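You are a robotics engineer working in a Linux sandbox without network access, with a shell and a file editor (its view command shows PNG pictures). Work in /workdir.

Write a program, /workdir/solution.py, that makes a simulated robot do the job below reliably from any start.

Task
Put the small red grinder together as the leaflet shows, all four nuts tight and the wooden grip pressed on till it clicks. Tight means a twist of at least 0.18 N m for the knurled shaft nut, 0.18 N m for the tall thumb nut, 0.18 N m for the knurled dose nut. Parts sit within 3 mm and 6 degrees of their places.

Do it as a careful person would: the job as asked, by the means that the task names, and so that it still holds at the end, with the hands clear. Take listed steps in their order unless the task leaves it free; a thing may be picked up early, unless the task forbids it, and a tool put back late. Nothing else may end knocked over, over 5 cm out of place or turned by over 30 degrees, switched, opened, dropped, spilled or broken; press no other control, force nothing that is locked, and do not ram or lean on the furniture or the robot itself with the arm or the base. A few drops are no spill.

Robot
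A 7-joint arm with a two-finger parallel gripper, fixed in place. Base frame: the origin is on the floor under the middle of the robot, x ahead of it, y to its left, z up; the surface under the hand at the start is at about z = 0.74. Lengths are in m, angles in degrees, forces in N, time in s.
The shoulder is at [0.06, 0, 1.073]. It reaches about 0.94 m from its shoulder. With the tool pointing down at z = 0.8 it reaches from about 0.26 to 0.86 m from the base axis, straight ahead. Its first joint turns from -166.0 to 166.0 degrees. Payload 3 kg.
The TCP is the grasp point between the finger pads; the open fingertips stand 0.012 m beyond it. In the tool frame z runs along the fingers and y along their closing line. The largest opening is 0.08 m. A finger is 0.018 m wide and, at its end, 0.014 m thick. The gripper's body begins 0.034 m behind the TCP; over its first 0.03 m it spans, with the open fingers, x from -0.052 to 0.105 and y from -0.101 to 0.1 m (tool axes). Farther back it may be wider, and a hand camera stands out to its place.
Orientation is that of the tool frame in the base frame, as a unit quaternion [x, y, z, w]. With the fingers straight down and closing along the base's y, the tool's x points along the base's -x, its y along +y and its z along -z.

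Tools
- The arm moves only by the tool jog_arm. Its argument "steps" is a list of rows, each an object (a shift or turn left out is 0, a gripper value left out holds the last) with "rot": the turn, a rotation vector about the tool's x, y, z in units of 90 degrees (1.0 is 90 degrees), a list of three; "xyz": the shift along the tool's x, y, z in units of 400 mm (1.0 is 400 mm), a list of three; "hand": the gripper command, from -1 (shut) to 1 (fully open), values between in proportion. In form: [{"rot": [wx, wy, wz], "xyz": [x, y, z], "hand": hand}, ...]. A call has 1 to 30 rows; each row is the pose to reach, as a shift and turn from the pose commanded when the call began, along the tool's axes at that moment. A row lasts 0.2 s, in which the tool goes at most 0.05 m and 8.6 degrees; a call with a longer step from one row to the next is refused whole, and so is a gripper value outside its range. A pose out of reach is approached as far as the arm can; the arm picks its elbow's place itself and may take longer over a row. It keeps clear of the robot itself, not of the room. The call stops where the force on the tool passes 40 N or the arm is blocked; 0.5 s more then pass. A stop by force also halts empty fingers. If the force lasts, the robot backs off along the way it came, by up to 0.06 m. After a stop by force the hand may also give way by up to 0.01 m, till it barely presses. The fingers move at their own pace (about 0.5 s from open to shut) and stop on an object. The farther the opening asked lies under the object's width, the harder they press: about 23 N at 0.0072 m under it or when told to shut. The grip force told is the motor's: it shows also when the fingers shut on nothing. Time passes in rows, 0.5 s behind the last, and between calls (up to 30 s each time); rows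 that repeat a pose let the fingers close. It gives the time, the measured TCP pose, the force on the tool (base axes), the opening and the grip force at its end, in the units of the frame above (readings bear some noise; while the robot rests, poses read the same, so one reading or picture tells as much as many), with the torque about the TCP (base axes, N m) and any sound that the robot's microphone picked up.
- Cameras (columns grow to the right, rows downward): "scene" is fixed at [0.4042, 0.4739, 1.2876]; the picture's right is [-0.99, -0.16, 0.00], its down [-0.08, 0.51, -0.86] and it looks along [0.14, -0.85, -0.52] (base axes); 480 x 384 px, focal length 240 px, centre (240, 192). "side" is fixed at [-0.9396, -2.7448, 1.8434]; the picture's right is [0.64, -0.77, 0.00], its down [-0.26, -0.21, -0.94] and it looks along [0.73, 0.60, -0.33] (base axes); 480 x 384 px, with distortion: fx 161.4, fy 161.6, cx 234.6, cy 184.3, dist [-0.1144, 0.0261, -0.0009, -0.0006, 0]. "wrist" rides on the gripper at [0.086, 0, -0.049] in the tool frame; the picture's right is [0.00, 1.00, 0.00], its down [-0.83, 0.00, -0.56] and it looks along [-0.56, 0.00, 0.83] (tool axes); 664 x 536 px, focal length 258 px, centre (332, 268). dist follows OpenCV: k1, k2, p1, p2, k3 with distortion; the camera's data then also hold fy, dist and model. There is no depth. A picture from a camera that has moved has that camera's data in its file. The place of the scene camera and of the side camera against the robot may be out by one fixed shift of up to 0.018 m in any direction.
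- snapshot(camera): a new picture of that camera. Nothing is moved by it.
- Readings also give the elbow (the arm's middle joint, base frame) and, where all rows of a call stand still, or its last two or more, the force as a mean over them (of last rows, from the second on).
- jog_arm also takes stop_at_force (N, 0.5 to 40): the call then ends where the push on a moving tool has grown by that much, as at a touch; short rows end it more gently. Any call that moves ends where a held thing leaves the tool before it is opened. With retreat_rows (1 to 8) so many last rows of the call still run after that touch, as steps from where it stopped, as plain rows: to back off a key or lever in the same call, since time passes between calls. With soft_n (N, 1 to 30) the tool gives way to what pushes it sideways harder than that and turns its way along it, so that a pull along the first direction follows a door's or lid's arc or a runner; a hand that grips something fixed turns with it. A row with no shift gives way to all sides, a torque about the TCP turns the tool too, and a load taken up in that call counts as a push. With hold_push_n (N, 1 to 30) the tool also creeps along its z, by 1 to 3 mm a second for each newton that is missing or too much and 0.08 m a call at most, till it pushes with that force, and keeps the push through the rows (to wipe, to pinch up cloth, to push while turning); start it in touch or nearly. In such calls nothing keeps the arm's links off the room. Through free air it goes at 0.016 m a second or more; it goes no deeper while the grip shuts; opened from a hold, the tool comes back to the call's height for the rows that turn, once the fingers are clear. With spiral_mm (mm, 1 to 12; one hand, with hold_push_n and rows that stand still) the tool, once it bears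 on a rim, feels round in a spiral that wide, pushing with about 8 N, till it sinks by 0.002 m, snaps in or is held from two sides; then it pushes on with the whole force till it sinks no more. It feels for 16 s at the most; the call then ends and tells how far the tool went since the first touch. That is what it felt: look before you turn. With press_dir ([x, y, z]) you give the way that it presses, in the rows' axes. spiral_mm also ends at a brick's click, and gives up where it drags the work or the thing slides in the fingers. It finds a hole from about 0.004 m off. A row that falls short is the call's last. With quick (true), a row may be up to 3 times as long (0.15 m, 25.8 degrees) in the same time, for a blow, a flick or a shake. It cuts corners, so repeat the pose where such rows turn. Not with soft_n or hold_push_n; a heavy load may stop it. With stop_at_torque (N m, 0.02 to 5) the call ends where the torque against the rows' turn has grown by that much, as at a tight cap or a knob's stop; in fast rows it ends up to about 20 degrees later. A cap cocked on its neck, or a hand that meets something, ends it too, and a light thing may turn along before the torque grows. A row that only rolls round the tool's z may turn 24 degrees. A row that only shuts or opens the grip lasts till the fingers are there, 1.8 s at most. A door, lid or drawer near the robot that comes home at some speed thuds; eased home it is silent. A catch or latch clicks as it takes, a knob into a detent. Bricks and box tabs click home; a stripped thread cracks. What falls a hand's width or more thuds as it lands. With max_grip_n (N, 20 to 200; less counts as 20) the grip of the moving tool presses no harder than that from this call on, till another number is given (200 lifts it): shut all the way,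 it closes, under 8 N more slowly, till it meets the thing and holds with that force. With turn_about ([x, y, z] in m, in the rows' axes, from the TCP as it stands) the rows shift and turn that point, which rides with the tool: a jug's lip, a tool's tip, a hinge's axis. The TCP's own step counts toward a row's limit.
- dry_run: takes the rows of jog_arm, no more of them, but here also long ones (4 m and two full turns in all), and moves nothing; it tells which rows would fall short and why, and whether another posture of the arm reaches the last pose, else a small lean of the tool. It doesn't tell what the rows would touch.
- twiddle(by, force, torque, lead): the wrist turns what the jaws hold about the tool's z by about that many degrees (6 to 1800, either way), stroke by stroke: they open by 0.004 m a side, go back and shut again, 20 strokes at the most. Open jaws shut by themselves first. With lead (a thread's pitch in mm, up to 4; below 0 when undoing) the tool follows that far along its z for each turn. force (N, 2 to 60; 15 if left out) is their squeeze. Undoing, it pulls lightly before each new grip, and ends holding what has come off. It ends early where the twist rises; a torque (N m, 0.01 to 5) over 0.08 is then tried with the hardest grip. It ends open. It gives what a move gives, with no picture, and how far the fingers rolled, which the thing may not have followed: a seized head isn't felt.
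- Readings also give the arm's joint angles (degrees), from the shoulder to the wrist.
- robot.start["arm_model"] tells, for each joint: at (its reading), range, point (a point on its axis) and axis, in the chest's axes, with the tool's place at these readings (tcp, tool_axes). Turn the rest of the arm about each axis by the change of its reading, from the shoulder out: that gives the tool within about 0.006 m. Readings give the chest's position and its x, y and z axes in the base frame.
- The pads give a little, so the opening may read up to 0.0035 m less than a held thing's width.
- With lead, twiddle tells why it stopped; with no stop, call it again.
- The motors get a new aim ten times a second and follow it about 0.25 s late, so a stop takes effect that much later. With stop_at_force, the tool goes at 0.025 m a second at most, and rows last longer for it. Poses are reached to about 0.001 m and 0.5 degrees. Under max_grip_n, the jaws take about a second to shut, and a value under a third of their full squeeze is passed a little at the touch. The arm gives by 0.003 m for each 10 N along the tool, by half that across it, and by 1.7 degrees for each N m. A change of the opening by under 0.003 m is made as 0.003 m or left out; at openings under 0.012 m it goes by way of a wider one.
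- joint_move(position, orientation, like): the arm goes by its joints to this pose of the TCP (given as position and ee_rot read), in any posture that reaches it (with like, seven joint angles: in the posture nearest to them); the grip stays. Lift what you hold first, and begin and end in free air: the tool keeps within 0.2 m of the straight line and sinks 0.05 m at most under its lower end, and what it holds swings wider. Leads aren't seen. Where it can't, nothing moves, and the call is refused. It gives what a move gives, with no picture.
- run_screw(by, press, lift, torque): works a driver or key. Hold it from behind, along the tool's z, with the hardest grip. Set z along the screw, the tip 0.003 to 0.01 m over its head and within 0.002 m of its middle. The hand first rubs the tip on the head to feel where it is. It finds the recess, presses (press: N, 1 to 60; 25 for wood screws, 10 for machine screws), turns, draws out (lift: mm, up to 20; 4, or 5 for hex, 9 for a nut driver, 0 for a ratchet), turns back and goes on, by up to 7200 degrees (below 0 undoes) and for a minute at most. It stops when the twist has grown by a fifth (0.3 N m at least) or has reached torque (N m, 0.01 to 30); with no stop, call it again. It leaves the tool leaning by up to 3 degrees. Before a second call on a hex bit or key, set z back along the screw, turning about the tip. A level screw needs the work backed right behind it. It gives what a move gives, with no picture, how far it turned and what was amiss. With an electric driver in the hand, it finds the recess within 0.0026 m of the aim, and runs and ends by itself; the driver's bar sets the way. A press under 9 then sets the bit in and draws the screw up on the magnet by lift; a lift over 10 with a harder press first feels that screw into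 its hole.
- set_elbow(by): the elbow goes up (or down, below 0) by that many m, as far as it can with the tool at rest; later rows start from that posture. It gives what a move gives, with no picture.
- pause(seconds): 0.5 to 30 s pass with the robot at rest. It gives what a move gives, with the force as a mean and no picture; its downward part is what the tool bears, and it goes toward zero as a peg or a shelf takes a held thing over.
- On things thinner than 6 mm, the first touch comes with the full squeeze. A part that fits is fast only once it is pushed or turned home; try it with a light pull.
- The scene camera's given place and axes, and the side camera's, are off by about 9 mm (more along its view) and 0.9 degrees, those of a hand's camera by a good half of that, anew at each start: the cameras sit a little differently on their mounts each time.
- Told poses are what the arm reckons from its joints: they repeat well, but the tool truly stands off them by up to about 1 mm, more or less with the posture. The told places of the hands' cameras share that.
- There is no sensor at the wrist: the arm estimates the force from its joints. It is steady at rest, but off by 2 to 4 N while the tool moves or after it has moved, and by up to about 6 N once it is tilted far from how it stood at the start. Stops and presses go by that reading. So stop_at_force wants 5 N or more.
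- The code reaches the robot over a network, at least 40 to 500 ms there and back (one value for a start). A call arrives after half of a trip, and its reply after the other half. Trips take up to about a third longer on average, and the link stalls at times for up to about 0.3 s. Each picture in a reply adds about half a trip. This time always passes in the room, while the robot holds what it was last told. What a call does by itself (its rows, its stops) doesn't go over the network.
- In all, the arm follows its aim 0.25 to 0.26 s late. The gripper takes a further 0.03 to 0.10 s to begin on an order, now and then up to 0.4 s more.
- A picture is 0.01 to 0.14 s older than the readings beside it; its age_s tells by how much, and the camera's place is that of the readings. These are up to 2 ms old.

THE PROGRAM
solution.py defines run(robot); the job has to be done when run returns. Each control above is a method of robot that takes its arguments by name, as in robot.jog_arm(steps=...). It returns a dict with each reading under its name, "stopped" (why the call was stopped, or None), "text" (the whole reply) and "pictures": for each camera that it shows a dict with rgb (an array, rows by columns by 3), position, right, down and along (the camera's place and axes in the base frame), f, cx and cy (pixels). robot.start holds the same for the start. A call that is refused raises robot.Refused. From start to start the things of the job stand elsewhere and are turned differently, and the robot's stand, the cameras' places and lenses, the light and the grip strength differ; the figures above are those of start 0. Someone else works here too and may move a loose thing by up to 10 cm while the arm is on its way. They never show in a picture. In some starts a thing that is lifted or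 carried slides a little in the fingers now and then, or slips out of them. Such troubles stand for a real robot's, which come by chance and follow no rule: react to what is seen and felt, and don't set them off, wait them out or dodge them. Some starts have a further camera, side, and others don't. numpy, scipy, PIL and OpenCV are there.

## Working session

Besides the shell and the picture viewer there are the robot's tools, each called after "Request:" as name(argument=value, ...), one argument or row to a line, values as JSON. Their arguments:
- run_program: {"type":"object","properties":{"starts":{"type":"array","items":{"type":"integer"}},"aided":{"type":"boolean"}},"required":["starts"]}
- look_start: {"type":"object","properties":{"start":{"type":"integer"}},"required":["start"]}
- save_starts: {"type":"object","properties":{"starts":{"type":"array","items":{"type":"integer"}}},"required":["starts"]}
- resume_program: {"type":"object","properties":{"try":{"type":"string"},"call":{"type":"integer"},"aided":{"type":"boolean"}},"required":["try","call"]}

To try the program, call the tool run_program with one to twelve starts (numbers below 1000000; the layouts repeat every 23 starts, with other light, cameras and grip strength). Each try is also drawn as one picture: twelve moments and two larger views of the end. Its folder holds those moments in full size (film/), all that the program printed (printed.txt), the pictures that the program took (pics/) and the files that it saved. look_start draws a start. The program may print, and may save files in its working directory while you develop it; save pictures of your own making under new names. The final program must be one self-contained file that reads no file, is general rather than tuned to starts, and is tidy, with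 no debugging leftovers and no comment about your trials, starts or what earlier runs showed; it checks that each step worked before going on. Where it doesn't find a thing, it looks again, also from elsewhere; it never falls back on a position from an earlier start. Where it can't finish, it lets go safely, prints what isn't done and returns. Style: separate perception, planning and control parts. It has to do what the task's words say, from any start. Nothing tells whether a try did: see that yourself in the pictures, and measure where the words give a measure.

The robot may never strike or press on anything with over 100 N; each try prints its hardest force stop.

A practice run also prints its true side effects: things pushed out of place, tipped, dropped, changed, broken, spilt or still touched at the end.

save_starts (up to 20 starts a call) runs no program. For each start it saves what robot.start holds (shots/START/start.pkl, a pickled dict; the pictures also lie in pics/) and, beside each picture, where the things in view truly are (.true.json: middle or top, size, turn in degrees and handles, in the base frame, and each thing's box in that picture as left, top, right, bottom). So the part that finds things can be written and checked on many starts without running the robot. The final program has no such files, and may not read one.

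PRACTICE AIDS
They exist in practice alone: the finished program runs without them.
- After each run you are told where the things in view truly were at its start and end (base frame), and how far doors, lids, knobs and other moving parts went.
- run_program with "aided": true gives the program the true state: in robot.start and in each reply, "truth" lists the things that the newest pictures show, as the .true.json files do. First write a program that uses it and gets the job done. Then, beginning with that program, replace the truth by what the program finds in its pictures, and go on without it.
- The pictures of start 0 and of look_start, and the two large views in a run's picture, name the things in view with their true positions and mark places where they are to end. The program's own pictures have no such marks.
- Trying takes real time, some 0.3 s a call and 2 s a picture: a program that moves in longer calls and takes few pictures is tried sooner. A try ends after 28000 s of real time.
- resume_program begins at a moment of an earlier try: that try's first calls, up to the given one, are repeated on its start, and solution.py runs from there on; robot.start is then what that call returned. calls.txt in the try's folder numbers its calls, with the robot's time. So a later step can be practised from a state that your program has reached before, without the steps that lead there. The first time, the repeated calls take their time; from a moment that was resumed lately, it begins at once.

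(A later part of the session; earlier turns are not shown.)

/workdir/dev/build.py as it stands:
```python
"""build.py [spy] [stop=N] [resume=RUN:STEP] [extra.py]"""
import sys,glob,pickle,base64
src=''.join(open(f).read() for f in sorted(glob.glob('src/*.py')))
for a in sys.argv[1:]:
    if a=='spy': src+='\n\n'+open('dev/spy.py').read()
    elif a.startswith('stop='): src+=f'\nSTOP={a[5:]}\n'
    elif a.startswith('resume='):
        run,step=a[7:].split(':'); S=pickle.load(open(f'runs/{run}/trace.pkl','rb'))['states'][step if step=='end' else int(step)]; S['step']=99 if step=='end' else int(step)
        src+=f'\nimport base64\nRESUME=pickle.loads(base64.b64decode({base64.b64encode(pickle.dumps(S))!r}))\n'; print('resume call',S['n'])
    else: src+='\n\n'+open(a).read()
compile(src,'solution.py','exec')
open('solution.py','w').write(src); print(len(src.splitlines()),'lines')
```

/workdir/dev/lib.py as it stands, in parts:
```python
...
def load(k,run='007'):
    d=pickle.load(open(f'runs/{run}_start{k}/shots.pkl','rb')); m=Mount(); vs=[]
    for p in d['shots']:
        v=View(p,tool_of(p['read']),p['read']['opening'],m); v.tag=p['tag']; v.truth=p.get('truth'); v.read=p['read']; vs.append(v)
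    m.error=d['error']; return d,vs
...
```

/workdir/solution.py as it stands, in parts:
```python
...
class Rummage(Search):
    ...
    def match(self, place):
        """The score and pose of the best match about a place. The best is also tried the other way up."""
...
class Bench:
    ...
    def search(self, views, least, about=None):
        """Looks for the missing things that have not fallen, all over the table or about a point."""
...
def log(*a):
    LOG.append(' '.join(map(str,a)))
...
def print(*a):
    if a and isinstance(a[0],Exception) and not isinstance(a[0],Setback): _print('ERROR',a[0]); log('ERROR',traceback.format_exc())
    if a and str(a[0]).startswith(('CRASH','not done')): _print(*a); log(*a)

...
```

```bash
cd /workdir && sed -e 's/  */ /g' runs/039_start183/log.txt | cut -c1-260; cat runs/039_start183/printed.txt
```

```text
 #118 twid[1800, 20, 0.3, np.float64(1.25)] t607 [ 0.4 0.9 180.8] l0 F[ 1.8 -2.2 -2.8] o29.4 g19 q[ 98 79 -92 118 80 87 120] fingers rolled: 2.0 strokes: 5 stopped: the arm has no room for the strokes
 #119 jog_[1] h42 t608 [ 0.4 0.9 180.8] l0 F[ 1.6 -2.2 -2.9] o42.2 g0 q[ 98 79 -92 118 80 87 120]
 #120 jog_[9, 12] t610 [ 0.7 1.1 215. ] l0 F[ 0. 0.7 -1. ] o42.2 g0 q[ 96 95 -104 116 89 104 119]
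 #121 jog_[30] t618 [131.9 -54.5 488.1] l8 F[-0.2 -1.8 0.1] o42.2 g0 q[ 127 55 -133 122 46 98 -60]
 #122 jog_[4] t619 [111.1 -43. 420.3] l0 F[ 0. -0.1 -0.8] o42.2 g0 q[ 128 50 -123 124 40 89 -84]
 #123 set_[0.09] t621 [110.9 -43.1 420.3] l0 F[ 0.1 -0.4 -1.6] o42.2 g0 q[ 160 28 -141 127 18 76 -64]
 posture [-20 -28 39 127 18 76 -64] planned [ 26 -21 0 127 0 73 -49] crowding [0. 0.]
 #124 join[] t626 [111.4 -42.9 420.2] l0 F[ 0.4 -2.1 -0.8] o42.2 g0 q[ 26 -21 0 127 0 73 -49]
 #125 jog_[1] h42 t627 [111.4 -42.9 420.2] l0 F[ 0.4 -2. -0.8] o42.2 g0 q[ 26 -21 0 127 0 73 -49]
 #126 jog_[7] t629 [ 0. -0.2 224.4] l0 F[-0.1 -2.3 -0.8] o42.2 g0 q[ 26 10 0 122 0 48 -49]
 #127 jog_[1] t630 [ 0.1 0.3 204.3] l0 F[ 0.7 -1. 1.2] o42.2 g0 q[ 25 12 0 123 0 44 -50]
 #128 jog_[7, 6.0] t632 [ -0.1 0.3 179.3] l0 F[ 1.8 0.3 -1.7] o42.2 g0 q[ 25 14 0 124 0 41 -50]
 #129 twid[1800, 20, 0.3, np.float64(1.25)] t698 [ -0.1 0.4 181.1] l0 F[-0.9 -0.1 -0.4] o43.7 g0 q[ 23 14 2 124 0 42 -47] fingers rolled: 535.0 strokes: 8
 #130 twid[1800, 20, 0.3, np.float64(1.25)] t760 [ 0.1 -0.2 180.4] l0 F[-0.8 -2.3 -1. ] o43.3 g0 q[ 22 14 4 124 -2 41 16] fingers rolled: 571.0 strokes: 7
 #131 twid[1800, 20, 0.3, np.float64(1.25)] t775 [ -0.1 0.2 180.8] l0 F[ 0.9 -0.6 -1.1] o44.9 g0 q[ 20 14 6 124 -2 41 6] fingers rolled: 39.0 strokes: 2 stopped: the twist at the wrist rose to the torque asked for
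 #132 jog_[9, 12] t777 [ 0.6 0.2 215.2] l0 F[-0.4 -0.7 -1.1] o44.9 g0 q[ 20 11 6 123 -2 46 5]
hardest []
```

```bash
cd /workdir && cp dev/clean_037.py solution.py && python3 - <<'E'
import re,glob,collections,numpy as np
D=collections.defaultdict(list)
for f in sorted(glob.glob('runs/0[23]*/log.txt')):
    step=None; tot=collections.defaultdict(list); g=[]
    for l in open(f):
        m=re.match(r'== step (\d+)',l)
        if m: step=int(m.group(1))
        m=re.search(r' h0 .* g(\d+) ',l)
        if m: g.append(int(m.group(1)))
        m=re.search(r'fingers rolled: ([-\d.]+) strokes: (\d+)',l)
        if m and step is not None: tot[step].append((float(m.group(1)),int(m.group(2)),'torque asked' in l))
    for s,v in tot.items(): D[s].append((round(sum(x[0] for x in v)),v[-1][1],len(v),int(np.median(g)),v[-1][2]))
for s,v in sorted(D.items()):
    print(s,len(v),'all tight',all(x[4] for x in v)); print('  ',sorted((x[0],x[3]) for x in v))
E
python3 - <<'E'
import pickle
t=pickle.load(open('/workdir/runs/039_start183/trace.pkl','rb'))
for r in t['replies']:
    if r[1]=='twiddle': print(r[0],{k:v for k,v in r[3].items() if k in('ft_torque','stopped','heard','fingers rolled','strokes')}, r[3]['text'][-200:].replace('\n',' ; '))
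E
```

```text
2 66 all tight True
   [(2112, 39), (2118, 27), (2118, 44), (2119, 32), (2119, 37), (2119, 42), (2120, 39), (2124, 40), (2124, 42), (2128, 29), (2129, 28), (2129, 29), (2129, 31), (2129, 34), (2129, 40), (2129, 40), (2129, 42), (2130, 29), (2130, 34), (2134, 34), (2134, 35), (2134, 40), (2134, 42), (2136, 27), (2139, 41), (2139, 43), (2144, 43), (2153, 30), (2153, 45), (2154, 27), (2154, 38), (2154, 41), (2154, 45), (2155, 28), (2156, 29), (2156, 31), (2156, 35), (2156, 43), (2158, 43), (2162, 32), (2162, 41), (2165, 36), (2166, 27), (2166, 36), (2166, 43), (2170, 25), (2172, 42), (2181, 31), (2184, 31), (2184, 42), (2188, 26), (2188, 41), (2189, 43), (2192, 38), (2199, 31), (2202, 30), (2204, 29), (2227, 41), (2229, 32), (2311, 35), (2314, 38), (2344, 36), (2429, 41), (2439, 35), (2681, 27), (2691, 28)]
6 64 all tight True
   [(2116, 28), (2119, 35), (2122, 32), (2124, 41), (2124, 43), (2125, 36), (2129, 25), (2130, 43), (2134, 40), (2141, 27), (2144, 30), (2152, 29), (2153, 41), (2153, 42), (2153, 42), (2153, 42), (2154, 28), (2155, 38), (2155, 38), (2155, 39), (2156, 45), (2157, 40), (2159, 29), (2161, 43), (2162, 30), (2162, 41), (2162, 42), (2162, 42), (2163, 34), (2163, 36), (2163, 37), (2163, 38), (2163, 39), (2163, 40), (2163, 42), (2163, 43), (2164, 28), (2166, 29), (2166, 34), (2166, 35), (2167, 32), (2169, 29), (2172, 35), (2173, 41), (2173, 43), (2174, 36), (2174, 41), (2175, 31), (2176, 27), (2176, 27), (2176, 34), (2178, 31), (2179, 41), (2182, 45), (2183, 35), (2183, 43), (2186, 44), (2194, 31), (2202, 31), (2239, 31), (2335, 32), (2794, 29), (2828, 27), (2881, 26)]
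7 63 all tight True
   [(2119, 41), (2119, 42), (2124, 34), (2129, 36), (2130, 27), (2130, 40), (2133, 43), (2134, 32), (2134, 42), (2135, 38), (2141, 27), (2141, 27), (2142, 28), (2144, 25), (2144, 32), (2144, 44), (2148, 42), (2149, 34), (2151, 28), (2154, 30), (2154, 32), (2154, 34), (2154, 41), (2154, 43), (2155, 39), (2156, 41), (2159, 37), (2159, 43), (2162, 29), (2162, 36), (2162, 42), (2163, 27), (2163, 29), (2163, 30), (2163, 31), (2163, 35), (2163, 35), (2163, 35), (2163, 36), (2163, 40), (2163, 40), (2163, 41), (2163, 41), (2163, 42), (2163, 43), (2163, 45), (2164, 42), (2165, 26), (2165, 29), (2165, 31), (2170, 31), (2172, 29), (2173, 31), (2173, 35), (2173, 43), (2175, 29), (2179, 28), (2181, 38), (2181, 38), (2181, 45), (2183, 43), (2188, 39), (2198, 31)]
11 61 all tight True
   [(2133, 29), (2143, 26), (2143, 29), (2144, 43), (2145, 35), (2146, 43), (2148, 27), (2149, 32), (2149, 41), (2149, 41), (2151, 31), (2152, 28), (2152, 39), (2152, 41), (2152, 42), (2153, 32), (2153, 36), (2153, 43), (2153, 44), (2155, 28), (2156, 27), (2156, 30), (2156, 34), (2156, 36), (2156, 40), (2158, 38), (2158, 42), (2158, 45), (2159, 27), (2159, 31), (2159, 34), (2159, 40), (2159, 42), (2159, 42), (2159, 45), (2161, 36), (2162, 37), (2163, 30), (2164, 43), (2165, 31), (2168, 25), (2168, 35), (2169, 31), (2169, 39), (2169, 41), (2169, 43), (2172, 34), (2172, 38), (2176, 27), (2177, 29), (2177, 29), (2178, 29), (2178, 36), (2178, 42), (2179, 35), (2179, 43), (2180, 40), (2184, 41), (2219, 31), (2542, 42), (2822, 28)]
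118 {'stopped': 'the arm has no room for the strokes', 'ft_torque': [0.32, 0.13, -0.11], 'fingers rolled': 2.0, 'strokes': 5} 0.096, 0.3181, 1.1361] ; chest position: [0.0001, 0.0, 1.0729] ; chest axes: [[1.0, 0.0, 0.0], [0.0, 1.0, 0.0], [0.0, 0.0, 1.0]] ; fingers rolled: 2.0 ; strokes: 5 ; stopped: the arm has no room for the strokes
129 {'stopped': None, 'ft_torque': [0.05, -0.02, -0.13], 'fingers rolled': 535.0, 'strokes': 8} 3, 2.4, 123.8, -0.5, 41.6, -47.1] ; elbow: [0.2039, 0.0661, 1.3591] ; chest position: [0.0001, 0.0, 1.0729] ; chest axes: [[1.0, 0.0, 0.0], [0.0, 1.0, 0.0], [0.0, 0.0, 1.0]] ; fingers rolled: 535.0 ; strokes: 8
130 {'stopped': None, 'ft_torque': [0.22, -0.04, -0.05], 'fingers rolled': 571.0, 'strokes': 7} 4.3, 3.8, 124.0, -1.6, 41.4, 16.2] ; elbow: [0.2041, 0.0642, 1.359] ; chest position: [0.0001, 0.0, 1.0729] ; chest axes: [[1.0, 0.0, 0.0], [0.0, 1.0, 0.0], [0.0, 0.0, 1.0]] ; fingers rolled: 571.0 ; strokes: 7
131 {'stopped': 'the twist at the wrist rose to the torque asked for', 'ft_torque': [0.11, 0.12, -0.19], 'fingers rolled': 39.0, 'strokes': 2} 3589] ; chest position: [0.0001, 0.0, 1.0729] ; chest axes: [[1.0, 0.0, 0.0], [0.0, 1.0, 0.0], [0.0, 0.0, 1.0]] ; fingers rolled: 39.0 ; strokes: 2 ; stopped: the twist at the wrist rose to the torque asked for
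```

```bash
cd /workdir && python3 dev/build.py && cp solution.py dev/clean_040.py && diff dev/clean_037.py solution.py | grep -c '^[<>]'
```

```text
2936 lines
43
```

Request:
run_program(
  starts=[184,186,187,188,189,191,192,193,194,195,196,206],
)

```text
start 184: the program ran to its end; ended at 3050 s after 1134 calls; force stops 0; side effects: none; picture: runs/040_start184/film.png
truly, at the start (base frame, m): burr carrier middle [0.608, -0.125, 0.747], turned 149.0 degrees; burr ring middle [0.589, 0.141, 0.744], turned 45.0 degrees; coil spring middle [0.636, -0.221, 0.747], turned 136.0 degrees; coil spring middle [0.673, 0.119, 0.747], turned -70.0 degrees; burr housing middle [0.786, 0.099, 0.765], turned -153.0 degrees; amber hopper middle [0.663, -0.304, 0.789], turned -133.0 degrees; finger guard middle [0.83, -0.152, 0.778], turned -142.0 degrees; large hopper lid middle [0.498, -0.509, 0.755], turned 138.0 degrees; doser star middle [0.447, -0.035, 0.75], turned 35.0 degrees; dose plate middle [0.332, -0.395, 0.747], turned -131.0 degrees; doser sweeper middle [0.143, -0.379, 0.746], turned -155.0 degrees; doser glass middle [0.322, -0.661, 0.779], turned 105.0 degrees; small doser lid middle [0.058, -0.482, 0.755], turned -107.0 degrees; grounds tray middle [0.258, -0.302, 0.748], turned -132.0 degrees; knurled shaft nut middle [0.788, -0.249, 0.747], turned 52.0 degrees; tall thumb nut middle [0.562, -0.184, 0.752], turned 13.0 degrees
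truly, at the end (base frame, m): burr housing middle [0.527, -0.286, 0.912], turned -135.0 degrees; amber hopper middle [0.527, -0.287, 0.973], turned -84.0 degrees; large hopper lid middle [0.527, -0.286, 1.031], turned -117.0 degrees; dose plate middle [0.448, -0.208, 0.867], turned -15.0 degrees; doser glass middle [0.447, -0.206, 0.879], turned -137.0 degrees; small doser lid middle [0.448, -0.207, 0.927], turned -69.0 degrees; grounds tray middle [0.43, -0.19, 0.764], turned 45.0 degrees; tall thumb nut middle [0.565, -0.248, 0.932], turned 22.0 degrees; tall thumb nut middle [0.489, -0.324, 0.932], turned 70.0 degrees; wooden lever grip middle [0.384, -0.271, 0.849], turned -126.0 degrees
the spring has slipped
the burr housing has slipped
the large lid has slipped

start 186: the program ran to its end; ended at 2260 s after 828 calls; force stops 0; side effects: none; picture: runs/040_start186/film.png
truly, at the start (base frame, m): burr carrier middle [0.465, 0.543, 0.747], turned -65.0 degrees; burr ring middle [0.179, 0.741, 0.744], turned 167.0 degrees; burr housing middle [0.067, 0.78, 0.765], turned 52.0 degrees; amber hopper middle [0.333, 0.612, 0.789], turned -111.0 degrees; finger guard middle [0.211, 0.531, 0.778], turned 122.0 degrees; large hopper lid middle [0.551, 0.385, 0.755], turned 54.0 degrees; doser star middle [0.413, 0.323, 0.75], turned -8.0 degrees; dose plate middle [0.503, 0.221, 0.747], turned 162.0 degrees; doser sweeper middle [0.562, 0.177, 0.746], turned 44.0 degrees; doser glass middle [0.638, 0.258, 0.779], turned -113.0 degrees; small doser lid middle [0.629, 0.051, 0.755], turned 68.0 degrees; grounds tray middle [0.345, 0.152, 0.748], turned -127.0 degrees; knurled shaft nut middle [0.16, 0.586, 0.747], turned 160.0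 degrees; tall thumb nut middle [0.283, 0.707, 0.753], turned -1.0 degrees; tall thumb nut middle [0.104, 0.497, 0.759], turned 63.0 degrees; knurled dose nut middle [0.144, 0.329, 0.749], turned 5.0 degrees
truly, at the end (base frame, m): coil spring middle [0.396, 0.418, 0.896], turned 101.0 degrees; burr housing middle [0.357, 0.456, 0.912], turned -45.0 degrees; amber hopper middle [0.357, 0.457, 0.973], turned -136.0 degrees; large hopper lid middle [0.358, 0.457, 1.031], turned -1.0 degrees; doser glass middle [0.277, 0.375, 0.879], turned -45.0 degrees; small doser lid middle [0.279, 0.377, 0.927], turned 93.0 degrees; grounds tray middle [0.261, 0.359, 0.764], turned -45.0 degrees; tall thumb nut middle [0.395, 0.418, 0.932], turned 12.0 degrees; tall thumb nut middle [0.319, 0.494, 0.932], turned 72.0 degrees; wooden lever grip middle [0.342, 0.313, 0.849], turned -38.0 degrees
the burr housing is not where it was
something is not where it was

start 187: the program ran to its end; ended at 2614 s after 969 calls; force stops 0; side effects: none; picture: runs/040_start187/film.png
truly, at the start (base frame, m): burr carrier middle [0.624, 0.549, 0.747], turned -81.0 degrees; burr ring middle [0.695, 0.317, 0.744], turned 70.0 degrees; coil spring middle [0.707, 0.609, 0.751], turned 88.0 degrees; coil spring middle [0.37, 0.487, 0.751], turned 145.0 degrees; burr housing middle [0.555, 0.423, 0.765], turned -178.0 degrees; amber hopper middle [0.531, 0.312, 0.789], turned 179.0 degrees; finger guard middle [0.76, 0.477, 0.778], turned -52.0 degrees; large hopper lid middle [0.676, -0.038, 0.755], turned -61.0 degrees; doser star middle [0.772, 0.168, 0.75], turned 106.0 degrees; dose plate middle [0.528, -0.126, 0.747], turned 129.0 degrees; doser sweeper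 middle [0.525, -0.275, 0.746], turned 86.0 degrees; doser glass middle [0.668, -0.271, 0.779], turned -115.0 degrees; small doser lid middle [0.418, -0.292, 0.755], turned -139.0 degrees; grounds tray middle [0.475, 0.014, 0.748], turned 115.0 degrees; knurled shaft nut middle [0.45, 0.626, 0.747], turned 10.0 degrees; tall thumb nut middle [0.44, 0.584, 0.751], turned -81.0 degrees
truly, at the end (base frame, m): coil spring middle [0.625, 0.116, 0.896], turned 44.0 degrees; burr housing middle [0.625, 0.17, 0.912], turned -91.0 degrees; amber hopper middle [0.626, 0.17, 0.973], turned -161.0 degrees; large hopper lid middle [0.625, 0.17, 1.031], turned -111.0 degrees; dose plate middle [0.513, 0.171, 0.867], turned -101.0 degrees; doser glass middle [0.511, 0.17, 0.879], turned -91.0 degrees; small doser lid middle [0.514, 0.17, 0.927], turned -69.0 degrees; grounds tray middle [0.488, 0.169, 0.764], turned 90.0 degrees; tall thumb nut middle [0.625, 0.116, 0.932], turned -18.0 degrees; tall thumb nut middle [0.625, 0.224, 0.932], turned 71.0 degrees; wooden lever grip middle [0.513, 0.08, 0.849], turned -50.0 degrees
something is not where it was
the burr carrier is not where it was
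something is not where it was

start 188: the program ran to its end; ended at 2240 s after 839 calls; force stops 0; side effects: none; picture: runs/040_start188/film.png
truly, at the start (base frame, m): burr carrier middle [0.294, 0.534, 0.747], turned -133.0 degrees; burr ring middle [-0.055, 0.674, 0.744], turned -1.0 degrees; burr housing middle [0.181, 0.605, 0.765], turned -117.0 degrees; amber hopper middle [0.494, 0.578, 0.789], turned 104.0 degrees; finger guard middle [0.4, 0.686, 0.778], turned -53.0 degrees; large hopper lid middle [0.568, 0.347, 0.755], turned 36.0 degrees; doser star middle [0.477, 0.279, 0.75], turned -45.0 degrees; dose plate middle [0.619, 0.226, 0.747], turned -61.0 degrees; doser sweeper middle [0.523, 0.164, 0.746], turned 65.0 degrees; doser glass middle [0.726, 0.175, 0.779], turned 136.0 degrees; small doser lid middle [0.675, -0.001, 0.755], turned 33.0 degrees; grounds tray middle [0.41, 0.194, 0.748], turned -47.0 degrees; knurled shaft nut middle [0.302, 0.74, 0.747], turned 37.0 degrees; tall thumb nut middle [0.015, 0.62, 0.753], turned 174.0 degrees; tall thumb nut middle [0.181, 0.382, 0.753], turned 96.0 degrees; knurled dose nut middle [0.608, 0.119, 0.749], turned -120.0 degrees
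truly, at the end (base frame, m): burr housing middle [0.428, 0.456, 0.912], turned -45.0 degrees; amber hopper middle [0.428, 0.456, 0.973], turned 159.0 degrees; large hopper lid middle [0.429, 0.456, 1.031], turned -29.0 degrees; dose plate middle [0.349, 0.377, 0.867], turned 35.0 degrees; doser glass middle [0.347, 0.376, 0.879], turned -46.0 degrees; small doser lid middle [0.348, 0.377, 0.927], turned 86.0 degrees; grounds tray middle [0.332, 0.359, 0.764], turned 135.0 degrees; tall thumb nut middle [0.466, 0.418, 0.932], turned 22.0 degrees; tall thumb nut middle [0.39, 0.494, 0.932], turned -21.0 degrees; wooden lever grip middle [0.412, 0.313, 0.849], turned -17.0 degrees
the small lid is not where it was
something is not where it was

start 189: the program ran to its end; ended at 2945 s after 1017 calls; force stops 0; side effects: none; picture: runs/040_start189/film.png
truly, at the start (base frame, m): burr carrier middle [0.208, 0.34, 0.747], turned -10.0 degrees; burr ring middle [0.52, 0.561, 0.744], turned 136.0 degrees; coil spring middle [0.088, 0.813, 0.751], turned 177.0 degrees; burr housing middle [0.157, 0.7, 0.765], turned 94.0 degrees; amber hopper middle [0.349, 0.554, 0.79], turned 141.0 degrees; finger guard middle [0.381, 0.74, 0.778], turned -5.0 degrees; large hopper lid middle [0.592, 0.374, 0.755], turned 152.0 degrees; doser star middle [0.502, 0.255, 0.75], turned -62.0 degrees; dose plate middle [0.566, 0.18, 0.747], turned -56.0 degrees; doser sweeper middle [0.825, 0.221, 0.746], turned -70.0 degrees; doser glass middle [0.725, 0.277, 0.779], turned 148.0 degrees; small doser lid middle [0.691, 0.022, 0.755], turned -140.0 degrees; grounds tray middle [0.435, 0.15, 0.748], turned -45.0 degrees; knurled shaft nut middle [-0.053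, 0.694, 0.747], turned 3.0 degrees; tall thumb nut middle [0.047, 0.655, 0.753], turned 40.0 degrees; tall thumb nut middle [0.212, 0.51, 0.753], turned 134.0 degrees
truly, at the end (base frame, m): coil spring middle [0.39, 0.495, 0.896], turned 173.0 degrees; coil spring middle [0.466, 0.418, 0.896], turned -76.0 degrees; burr housing middle [0.428, 0.455, 0.912], turned -45.0 degrees; amber hopper middle [0.429, 0.455, 0.973], turned 145.0 degrees; large hopper lid middle [0.429, 0.455, 1.031], turned 87.0 degrees; doser glass middle [0.348, 0.376, 0.879], turned -43.0 degrees; small doser lid middle [0.349, 0.377, 0.927], turned -99.0 degrees; grounds tray middle [0.332, 0.359, 0.764], turned -45.0 degrees; tall thumb nut middle [0.466, 0.418, 0.932], turned 0.0 degrees; tall thumb nut middle [0.39, 0.494, 0.932], turned -36.0 degrees; wooden lever grip middle [0.412, 0.313, 0.849], turned -57.0 degrees
the burr ring has slipped
the spring is not where it was
something is not where it was
the small lid has slipped
the grounds tray has slipped

start 191: the program ran to its end; ended at 2399 s after 851 calls; force stops 0; side effects: none; picture: runs/040_start191/film.png
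truly, at the start (base frame, m): burr carrier middle [0.571, 0.487, 0.747], turned 19.0 degrees; burr ring middle [0.792, 0.369, 0.744], turned 167.0 degrees; coil spring middle [0.353, 0.307, 0.751], turned 141.0 degrees; coil spring middle [0.479, 0.328, 0.751], turned 173.0 degrees; burr housing middle [0.487, 0.625, 0.765], turned 140.0 degrees; amber hopper middle [0.655, 0.32, 0.792], turned -90.0 degrees; finger guard middle [0.771, 0.181, 0.778], turned -88.0 degrees; large hopper lid middle [0.68, -0.032, 0.755], turned -27.0 degrees; doser star middle [0.537, -0.02, 0.75], turned -85.0 degrees; dose plate middle [0.611, -0.358, 0.747], turned -8.0 degrees; doser sweeper middle [0.563, -0.224, 0.746], turned -9.0 degrees; doser glass middle [0.699, -0.186, 0.779], turned 124.0 degrees; small doser lid middle [0.51, -0.397, 0.755], turned 4.0 degrees; grounds tray middle [0.424, -0.073, 0.748], turned -88.0 degrees; knurled shaft nut middle [0.803, 0.296, 0.747], turned -126.0 degrees; tall thumb nut middle [0.717, 0.415, 0.753], turned -61.0 degrees
truly, at the end (base frame, m): coil spring middle [0.625, 0.066, 0.896], turned 142.0 degrees; burr housing middle [0.626, 0.12, 0.912], turned -90.0 degrees; amber hopper middle [0.626, 0.12, 0.973], turned -109.0 degrees; large hopper lid middle [0.625, 0.12, 1.031], turned -77.0 degrees; dose plate middle [0.514, 0.12, 0.867], turned 112.0 degrees; doser glass middle [0.511, 0.12, 0.879], turned -90.0 degrees; small doser lid middle [0.514, 0.119, 0.927], turned 64.0 degrees; grounds tray middle [0.489, 0.119, 0.764], turned 90.0 degrees; tall thumb nut middle [0.625, 0.066, 0.932], turned -35.0 degrees; tall thumb nut middle [0.625, 0.174, 0.932], turned -62.0 degrees; wooden lever grip middle [0.513, 0.03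, 0.849], turned -100.0 degrees
the burr carrier has slipped
the spring is not where it was
something is not where it was

start 192: the program ran to its end; ended at 2416 s after 940 calls; force stops 0; side effects: none; picture: runs/040_start192/film.png
truly, at the start (base frame, m): burr carrier middle [0.299, 0.773, 0.747], turned -10.0 degrees; burr ring middle [-0.074, 0.627, 0.744], turned -40.0 degrees; coil spring middle [0.305, 0.516, 0.751], turned -101.0 degrees; burr housing middle [0.2, 0.693, 0.765], turned 23.0 degrees; amber hopper middle [0.367, 0.605, 0.79], turned 34.0 degrees; finger guard middle [0.227, 0.496, 0.778], turned -117.0 degrees; large hopper lid middle [0.662, 0.29, 0.755], turned -147.0 degrees; doser star middle [0.546, 0.525, 0.75], turned -47.0 degrees; dose plate middle [0.629, -0.033, 0.747], turned -128.0 degrees; doser sweeper middle [0.598, 0.172, 0.746], turned -3.0 degrees; doser glass middle [0.705, 0.103, 0.779], turned 163.0 degrees; small doser lid middle [0.537, 0.066, 0.755], turned -65.0 degrees; grounds tray middle [0.414, 0.215, 0.748], turned -52.0 degrees; knurled shaft nut middle [0.156, 0.583, 0.747], turned 43.0 degrees; tall thumb nut middle [0.18, 0.362, 0.751], turned 27.0 degrees; tall thumb nut middle [0.082, 0.761, 0.753], turned -51.0 degrees
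truly, at the end (base frame, m): coil spring middle [0.466, 0.418, 0.896], turned -155.0 degrees; burr housing middle [0.428, 0.457, 0.912], turned -45.0 degrees; amber hopper middle [0.428, 0.456, 0.973], turned 38.0 degrees; large hopper lid middle [0.428, 0.456, 1.031], turned -121.0 degrees; doser glass middle [0.348, 0.376, 0.879], turned -45.0 degrees; small doser lid middle [0.349, 0.377, 0.927], turned -20.0 degrees; grounds tray middle [0.332, 0.359, 0.764], turned 135.0 degrees; tall thumb nut middle [0.39, 0.494, 0.932], turned 147.0 degrees; tall thumb nut middle [0.466, 0.418, 0.932], turned -27.0 degrees; wooden lever grip middle [0.412, 0.313, 0.849], turned -57.0 degrees
the grounds tray has slipped

start 193: the program ran to its end; ended at 3781 s after 1638 calls; force stops 1, the hardest at 40 N; side effects: none; picture: runs/040_start193/film.png
truly, at the start (base frame, m): burr carrier middle [0.257, 0.364, 0.747], turned 60.0 degrees; burr ring middle [0.417, 0.581, 0.744], turned 33.0 degrees; coil spring middle [0.385, 0.644, 0.751], turned -159.0 degrees; coil spring middle [0.536, 0.604, 0.751], turned -165.0 degrees; burr housing middle [0.436, 0.738, 0.765], turned -88.0 degrees; amber hopper middle [0.466, 0.399, 0.789], turned -61.0 degrees; finger guard middle [0.622, 0.688, 0.778], turned -61.0 degrees; large hopper lid middle [0.478, 0.08, 0.755], turned -1.0 degrees; doser star middle [0.639, 0.228, 0.75], turned 170.0 degrees; dose plate middle [0.388, -0.041, 0.747], turned 172.0 degrees; doser sweeper middle [0.545, 0.173, 0.746], turned -169.0 degrees; doser glass middle [0.528, -0.143, 0.779], turned 27.0 degrees; small doser lid middle [0.332, -0.2, 0.755], turned -142.0 degrees; grounds tray middle [0.3, 0.106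, 0.748], turned -89.0 degrees; tall thumb nut middle [0.211, 0.197, 0.753], turned 178.0 degrees; tall thumb nut middle [0.217, 0.455, 0.753], turned 73.0 degrees
truly, at the end (base frame, m): burr housing middle [0.476, 0.27, 0.912], turned -90.0 degrees; amber hopper middle [0.466, 0.399, 0.789], turned -61.0 degrees; finger guard middle [0.622, 0.688, 0.778], turned -61.0 degrees; large hopper lid middle [0.478, 0.08, 0.755], turned -1.0 degrees; doser star middle [0.639, 0.228, 0.75], turned 170.0 degrees; dose plate middle [0.388, -0.041, 0.747], turned 172.0 degrees; doser sweeper middle [0.545, 0.173, 0.746], turned -169.0 degrees; doser glass middle [0.528, -0.143, 0.779], turned 27.0 degrees; small doser lid middle [0.332, -0.2, 0.755], turned -142.0 degrees; grounds tray middle [0.3, 0.106, 0.748], turned -89.0 degrees; tall thumb nut middle [0.211, 0.197, 0.753], turned 178.0 degrees; tall thumb nut middle [0.475, 0.216, 0.932], turned -54.0 degrees; knurled dose nut middle [0.458, -0.053, 0.749], turned 13.0 degrees; wooden lever grip middle [0.61, 0.484, 0.751], turned 101.0 degrees; leaflet middle [0.801, 0.39, 0.873], turned 90.0 degrees
something is not where it was
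something is not where it was
something is not where it was
something is not where it was
something is not where it was
something is not where it was
something is not where it was
something is not where it was
something is not where it was
something is not where it was
something is not where it was
something is not where it was
something is not where it was
something is not where it was
something is not where it was
something is not where it was
something is not where it was
something is not where it was
something is not where it was
not done: the thumb nut is not fitted
not done: the doser star is not fitted
not done: the dose plate is not fitted
not done: the sweeper is not fitted
not done: the dose nut is not fitted
not done: the doser glass is not fitted
not done: the wooden grip is not fitted
not done: the small lid is not fitted
not done: the hopper is not fitted
not done: the finger guard is not fitted
not done: the large lid is not fitted
not done: the grounds tray is not fitted

start 194: the program ran to its end; ended at 2289 s after 855 calls; force stops 0; side effects: none; picture: runs/040_start194/film.png
truly, at the start (base frame, m): burr carrier middle [0.582, 0.559, 0.747], turned 109.0 degrees; burr ring middle [0.35, 0.412, 0.744], turned 155.0 degrees; coil spring middle [0.451, 0.45, 0.751], turned 72.0 degrees; burr housing middle [0.363, 0.804, 0.765], turned -115.0 degrees; amber hopper middle [0.478, 0.659, 0.789], turned -160.0 degrees; finger guard middle [0.194, 0.596, 0.778], turned -113.0 degrees; large hopper lid middle [0.757, 0.287, 0.755], turned 8.0 degrees; doser star middle [0.353, 0.269, 0.75], turned 15.0 degrees; dose plate middle [0.672, 0.182, 0.747], turned 108.0 degrees; doser sweeper middle [0.779, 0.092, 0.746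], turned 121.0 degrees; doser glass middle [0.86, 0.136, 0.779], turned -35.0 degrees; small doser lid middle [0.757, -0.065, 0.755], turned -125.0 degrees; grounds tray middle [0.523, 0.142, 0.748], turned 118.0 degrees; knurled shaft nut middle [0.407, 0.472, 0.747], turned 114.0 degrees; tall thumb nut middle [0.353, 0.534, 0.753], turned -1.0 degrees; tall thumb nut middle [0.296, 0.468, 0.753], turned -73.0 degrees
truly, at the end (base frame, m): coil spring middle [0.531, 0.424, 0.896], turned -153.0 degrees; coil spring middle [0.607, 0.347, 0.896], turned 28.0 degrees; burr housing middle [0.569, 0.386, 0.912], turned -45.0 degrees; amber hopper middle [0.569, 0.386, 0.973], turned 140.0 degrees; large hopper lid middle [0.57, 0.386, 1.031], turned -37.0 degrees; dose plate middle [0.49, 0.307, 0.867], turned -66.0 degrees; doser glass middle [0.489, 0.305, 0.879], turned -45.0 degrees; small doser lid middle [0.49, 0.307, 0.927], turned -80.0 degrees; grounds tray middle [0.472, 0.289, 0.764], turned 135.0 degrees; tall thumb nut middle [0.531, 0.424, 0.932], turned 114.0 degrees; tall thumb nut middle [0.607, 0.347, 0.932], turned -31.0 degrees; wooden lever grip middle [0.554, 0.243, 0.849], turned -32.0 degrees
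the burr carrier does not sit right
something is not where it was

start 195: the program ran to its end; ended at 2226 s after 804 calls; force stops 0; side effects: none; picture: runs/040_start195/film.png
truly, at the start (base frame, m): burr carrier middle [0.188, 0.731, 0.747], turned 160.0 degrees; burr ring middle [0.109, 0.655, 0.744], turned 96.0 degrees; burr housing middle [0.026, 0.784, 0.765], turned 48.0 degrees; amber hopper middle [0.375, 0.665, 0.789], turned 134.0 degrees; finger guard middle [0.269, 0.802, 0.778], turned 93.0 degrees; large hopper lid middle [0.627, 0.387, 0.755], turned -26.0 degrees; doser star middle [0.288, 0.227, 0.75], turned -98.0 degrees; dose plate middle [0.577, 0.218, 0.747], turned 43.0 degrees; doser sweeper middle [0.57, 0.126, 0.746], turned -136.0 degrees; doser glass middle [0.77, 0.168, 0.779], turned 54.0 degrees; small doser lid middle [0.611, 0.043, 0.755], turned -109.0 degrees; grounds tray middle [0.447, 0.27, 0.748], turned -49.0 degrees; knurled shaft nut middle [-0.02, 0.537, 0.747], turned 17.0 degrees; tall thumb nut middle [0.252, 0.529, 0.753], turned -119.0 degrees; tall thumb nut middle [0.204, 0.476, 0.753], turned -65.0 degrees; knurled dose nut middle [0.42, 0.129, 0.749], turned 46.0 degrees
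truly, at the end (base frame, m): burr housing middle [0.428, 0.456, 0.912], turned -45.0 degrees; amber hopper middle [0.428, 0.456, 0.973], turned 120.0 degrees; large hopper lid middle [0.428, 0.456, 1.031], turned -61.0 degrees; doser star middle [0.348, 0.376, 0.85], turned 15.0 degrees; dose plate middle [0.349, 0.377, 0.867], turned 137.0 degrees; doser glass middle [0.347, 0.375, 0.879], turned -44.0 degrees; small doser lid middle [0.349, 0.377, 0.927], turned -65.0 degrees; grounds tray middle [0.332, 0.359, 0.764], turned -45.0 degrees; tall thumb nut middle [0.466, 0.418, 0.932], turned 1.0 degrees; wooden lever grip middle [0.412, 0.313, 0.849], turned -16.0 degrees

start 196: the program ran to its end; ended at 2213 s after 853 calls; force stops 0; side effects: none; picture: runs/040_start196/film.png
truly, at the start (base frame, m): burr carrier middle [0.393, 0.095, 0.747], turned -27.0 degrees; burr ring middle [0.751, 0.346, 0.744], turned -21.0 degrees; coil spring middle [0.576, 0.259, 0.751], turned -179.0 degrees; burr housing middle [0.605, 0.38, 0.765], turned -90.0 degrees; amber hopper middle [0.724, 0.202, 0.789], turned 57.0 degrees; finger guard middle [0.748, 0.479, 0.778], turned -17.0 degrees; large hopper lid middle [0.671, -0.13, 0.755], turned -102.0 degrees; doser star middle [0.549, -0.13, 0.75], turned -83.0 degrees; dose plate middle [0.673, -0.363, 0.747], turned 54.0 degrees; doser sweeper middle [0.564, -0.478, 0.746], turned 147.0 degrees; doser glass middle [0.696, -0.258, 0.779], turned -87.0 degrees; small doser lid middle [0.495, -0.304, 0.755], turned 119.0 degrees; grounds tray middle [0.43, -0.16, 0.748], turned -90.0 degrees; knurled shaft nut middle [0.534, 0.168, 0.747], turned 157.0 degrees; tall thumb nut middle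 [0.436, 0.155, 0.752], turned -52.0 degrees; knurled dose nut middle [0.413, -0.075, 0.749], turned 106.0 degrees
truly, at the end (base frame, m): coil spring middle [0.625, 0.075, 0.896], turned 99.0 degrees; coil spring middle [0.625, -0.033, 0.896], turned 122.0 degrees; burr housing middle [0.626, 0.02, 0.912], turned -90.0 degrees; amber hopper middle [0.626, 0.019, 0.973], turned 37.0 degrees; large hopper lid middle [0.626, 0.019, 1.031], turned -123.0 degrees; doser glass middle [0.511, 0.02, 0.879], turned -90.0 degrees; small doser lid middle [0.514, 0.02, 0.927], turned 139.0 degrees; grounds tray middle [0.488, 0.021, 0.764], turned -90.0 degrees; tall thumb nut middle [0.625, -0.034, 0.932], turned -42.0 degrees; tall thumb nut middle [0.625, 0.074, 0.932], turned -113.0 degrees; wooden lever grip middle [0.513, -0.07, 0.849], turned -102.0 degrees
the doser star does not sit right

start 206: the program ran to its end; ended at 2815 s after 1021 calls; force stops 0; side effects: none; picture: runs/040_start206/film.png
truly, at the start (base frame, m): burr carrier middle [0.628, 0.425, 0.747], turned -77.0 degrees; burr ring middle [0.392, 0.275, 0.744], turned -154.0 degrees; burr housing middle [0.255, 0.559, 0.765], turned 137.0 degrees; amber hopper middle [0.449, 0.407, 0.792], turned -45.0 degrees; finger guard middle [0.543, 0.488, 0.778], turned -129.0 degrees; large hopper lid middle [0.761, 0.132, 0.755], turned -56.0 degrees; doser star middle [0.642, 0.07, 0.75], turned -34.0 degrees; dose plate middle [0.743, -0.02, 0.747], turned -148.0 degrees; doser sweeper middle [0.881, -0.21, 0.746], turned -43.0 degrees; doser glass middle [0.884, 0.041, 0.779], turned 158.0 degrees; small doser lid middle [0.691, -0.155, 0.755], turned -119.0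 degrees; grounds tray middle [0.579, -0.054, 0.748], turned -49.0 degrees; knurled shaft nut middle [0.437, 0.588, 0.747], turned 54.0 degrees; tall thumb nut middle [0.362, 0.339, 0.753], turned 62.0 degrees; tall thumb nut middle [0.408, 0.027, 0.753], turned 4.0 degrees; knurled dose nut middle [0.734, -0.274, 0.749], turned 137.0 degrees
truly, at the end (base frame, m): burr housing middle [0.569, 0.245, 0.912], turned -45.0 degrees; amber hopper middle [0.569, 0.244, 0.973], turned -70.0 degrees; large hopper lid middle [0.569, 0.244, 1.031], turned -101.0 degrees; doser glass middle [0.489, 0.163, 0.879], turned -45.0 degrees; small doser lid middle [0.49, 0.165, 0.927], turned -94.0 degrees; grounds tray middle [0.472, 0.148, 0.764], turned -45.0 degrees; tall thumb nut middle [0.607, 0.206, 0.932], turned 6.0 degrees; tall thumb nut middle [0.531, 0.282, 0.932], turned 35.0 degrees; wooden lever grip middle [0.554, 0.101, 0.849], turned 26.0 degrees
the thumb nut has slipped
the wooden grip has slipped
```

```bash
cd /workdir && cp -r src dev/src_040; awk '$4=="twiddle"{printf "%s ",$1}' runs/040_start193/calls.txt; echo; ls runs/040_start193/pics | wc -l; awk '$4=="snapshot"{n++; printf "%d:%s ",n,$1}' runs/040_start193/calls.txt | cut -c1-1500; cat runs/040_start193/pics/100_wrist.json; ls -d runs/*_start{9,32,55,78,101,124,147,170} 2>/dev/null
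```

```text
224 225 226 404 405 406 
928
1:3 2:6 3:9 4:13 5:17 6:20 7:23 8:26 9:30 10:34 11:38 12:41 13:44 14:47 15:50 16:53 17:56 18:61 19:64 20:67 21:71 22:74 23:79 24:82 25:86 26:89 27:92 28:95 29:98 30:101 31:106 32:109 33:112 34:115 35:118 36:121 37:124 38:127 39:130 40:135 41:140 42:146 43:153 44:156 45:160 46:163 47:168 48:173 49:178 50:185 51:188 52:191 53:195 54:200 55:205 56:210 57:217 58:220 59:230 60:233 61:236 62:241 63:246 64:251 65:256 66:264 67:268 68:271 69:274 70:279 71:284 72:289 73:298 74:302 75:306 76:309 77:314 78:319 79:324 80:331 81:334 82:337 83:340 84:343 85:346 86:350 87:355 88:360 89:366 90:372 91:375 92:380 93:385 94:390 95:397 96:400 97:410 98:413 99:417 100:421 101:425 102:428 103:432 104:436 105:440 106:443 107:446 108:449 109:452 110:457 111:460 112:463 113:466 114:469 115:472 116:475 117:478 118:483 119:486 120:489 121:493 122:496 123:499 124:503 125:506 126:510 127:513 128:516 129:519 130:522 131:527 132:530 133:533 134:536 135:539 136:542 137:545 138:548 139:553 140:556 141:559 142:563 143:566 144:569 145:573 146:576 147:580 148:583 149:586 150:589 151:592 152:597 153:600 154:603 155:606 156:609 157:612 158:615 159:618 160:623 161:626 162:630 163:633 164:636 165:640 166:643 167:646 168:649 169:652 170:657 171:660 172:663 173:666 174:669 175:672 176:675 177:678 178:682 179:686 180:689 181:693 182:696 183:699 184:703 185:706 186:710 187:714 188:717 189:720 190:723 191:728 192:731 193:734 194:737 195:740 196:743 197:746 198:749 199:754 200:757 201:760 202:764 203:767 204:770 205:773 
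runs/007_start9
runs/015_start32
runs/016_start55
runs/018_start101
runs/019_start101
runs/022_start124
runs/023_start124
runs/024_start124
runs/028_start147
runs/032_start170cat: runs/040_start193/pics/100_wrist.json: No such file or directory
```

View /workdir/runs/040_start193/film.png

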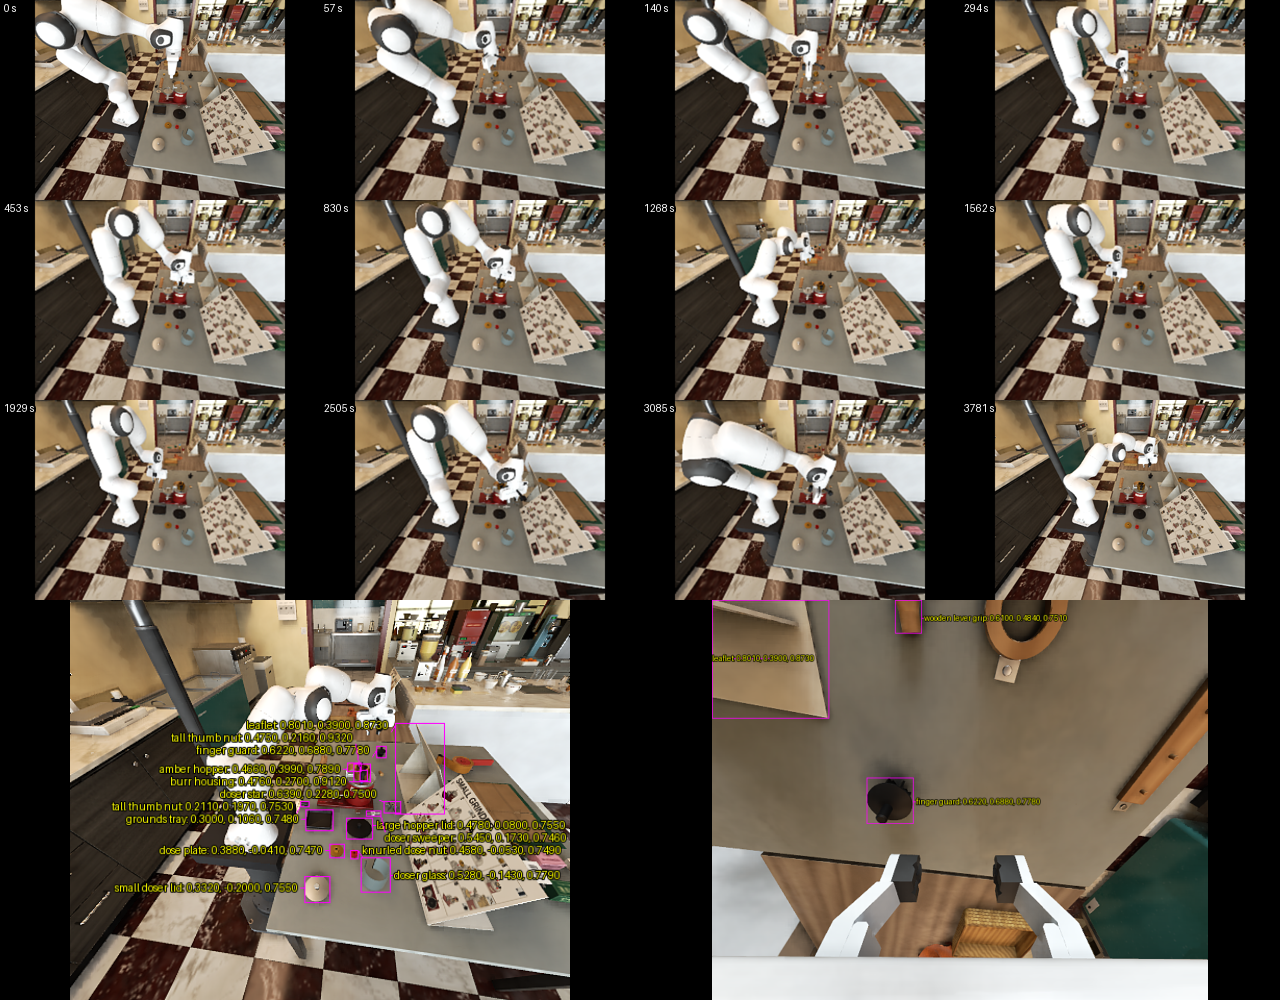

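```bash
cd /workdir && python3 dev/build.py spy stop=8
```

```text
3050 lines
```

Request:
run_program(
  starts=[193],
  aided=true,
)

```text
start 193: the program ran to its end; ended at 2614 s after 1117 calls; force stops 1, the hardest at 40 N; side effects: none; picture: runs/041_start193/film.png
truly, at the start (base frame, m): burr carrier middle [0.257, 0.364, 0.747], turned 60.0 degrees; burr ring middle [0.417, 0.581, 0.744], turned 33.0 degrees; coil spring middle [0.385, 0.644, 0.751], turned -159.0 degrees; coil spring middle [0.536, 0.604, 0.751], turned -165.0 degrees; burr housing middle [0.436, 0.738, 0.765], turned -88.0 degrees; amber hopper middle [0.466, 0.399, 0.789], turned -61.0 degrees; finger guard middle [0.622, 0.688, 0.778], turned -61.0 degrees; large hopper lid middle [0.478, 0.08, 0.755], turned -1.0 degrees; doser star middle [0.639, 0.228, 0.75], turned 170.0 degrees; dose plate middle [0.388, -0.041, 0.747], turned 172.0 degrees; doser sweeper middle [0.545, 0.173, 0.746], turned -169.0 degrees; doser glass middle [0.528, -0.143, 0.779], turned 27.0 degrees; small doser lid middle [0.332, -0.2, 0.755], turned -142.0 degrees; grounds tray middle [0.3, 0.106, 0.748], turned -89.0 degrees; tall thumb nut middle [0.211, 0.197, 0.753], turned 178.0 degrees; tall thumb nut middle [0.217, 0.455, 0.753], turned 73.0 degrees
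truly, at the end (base frame, m): burr housing middle [0.475, 0.27, 0.912], turned -90.0 degrees; amber hopper middle [0.466, 0.399, 0.789], turned -61.0 degrees; finger guard middle [0.622, 0.688, 0.778], turned -61.0 degrees; large hopper lid middle [0.478, 0.08, 0.755], turned -1.0 degrees; doser star middle [0.639, 0.228, 0.75], turned 170.0 degrees; dose plate middle [0.388, -0.041, 0.747], turned 172.0 degrees; doser sweeper middle [0.545, 0.173, 0.746], turned -169.0 degrees; doser glass middle [0.528, -0.143, 0.779], turned 27.0 degrees; small doser lid middle [0.332, -0.2, 0.755], turned -142.0 degrees; grounds tray middle [0.3, 0.106, 0.748], turned -89.0 degrees; tall thumb nut middle [0.211, 0.197, 0.753], turned 178.0 degrees; tall thumb nut middle [0.475, 0.216, 0.932], turned -54.0 degrees; knurled dose nut middle [0.458, -0.053, 0.749], turned 13.0 degrees
```

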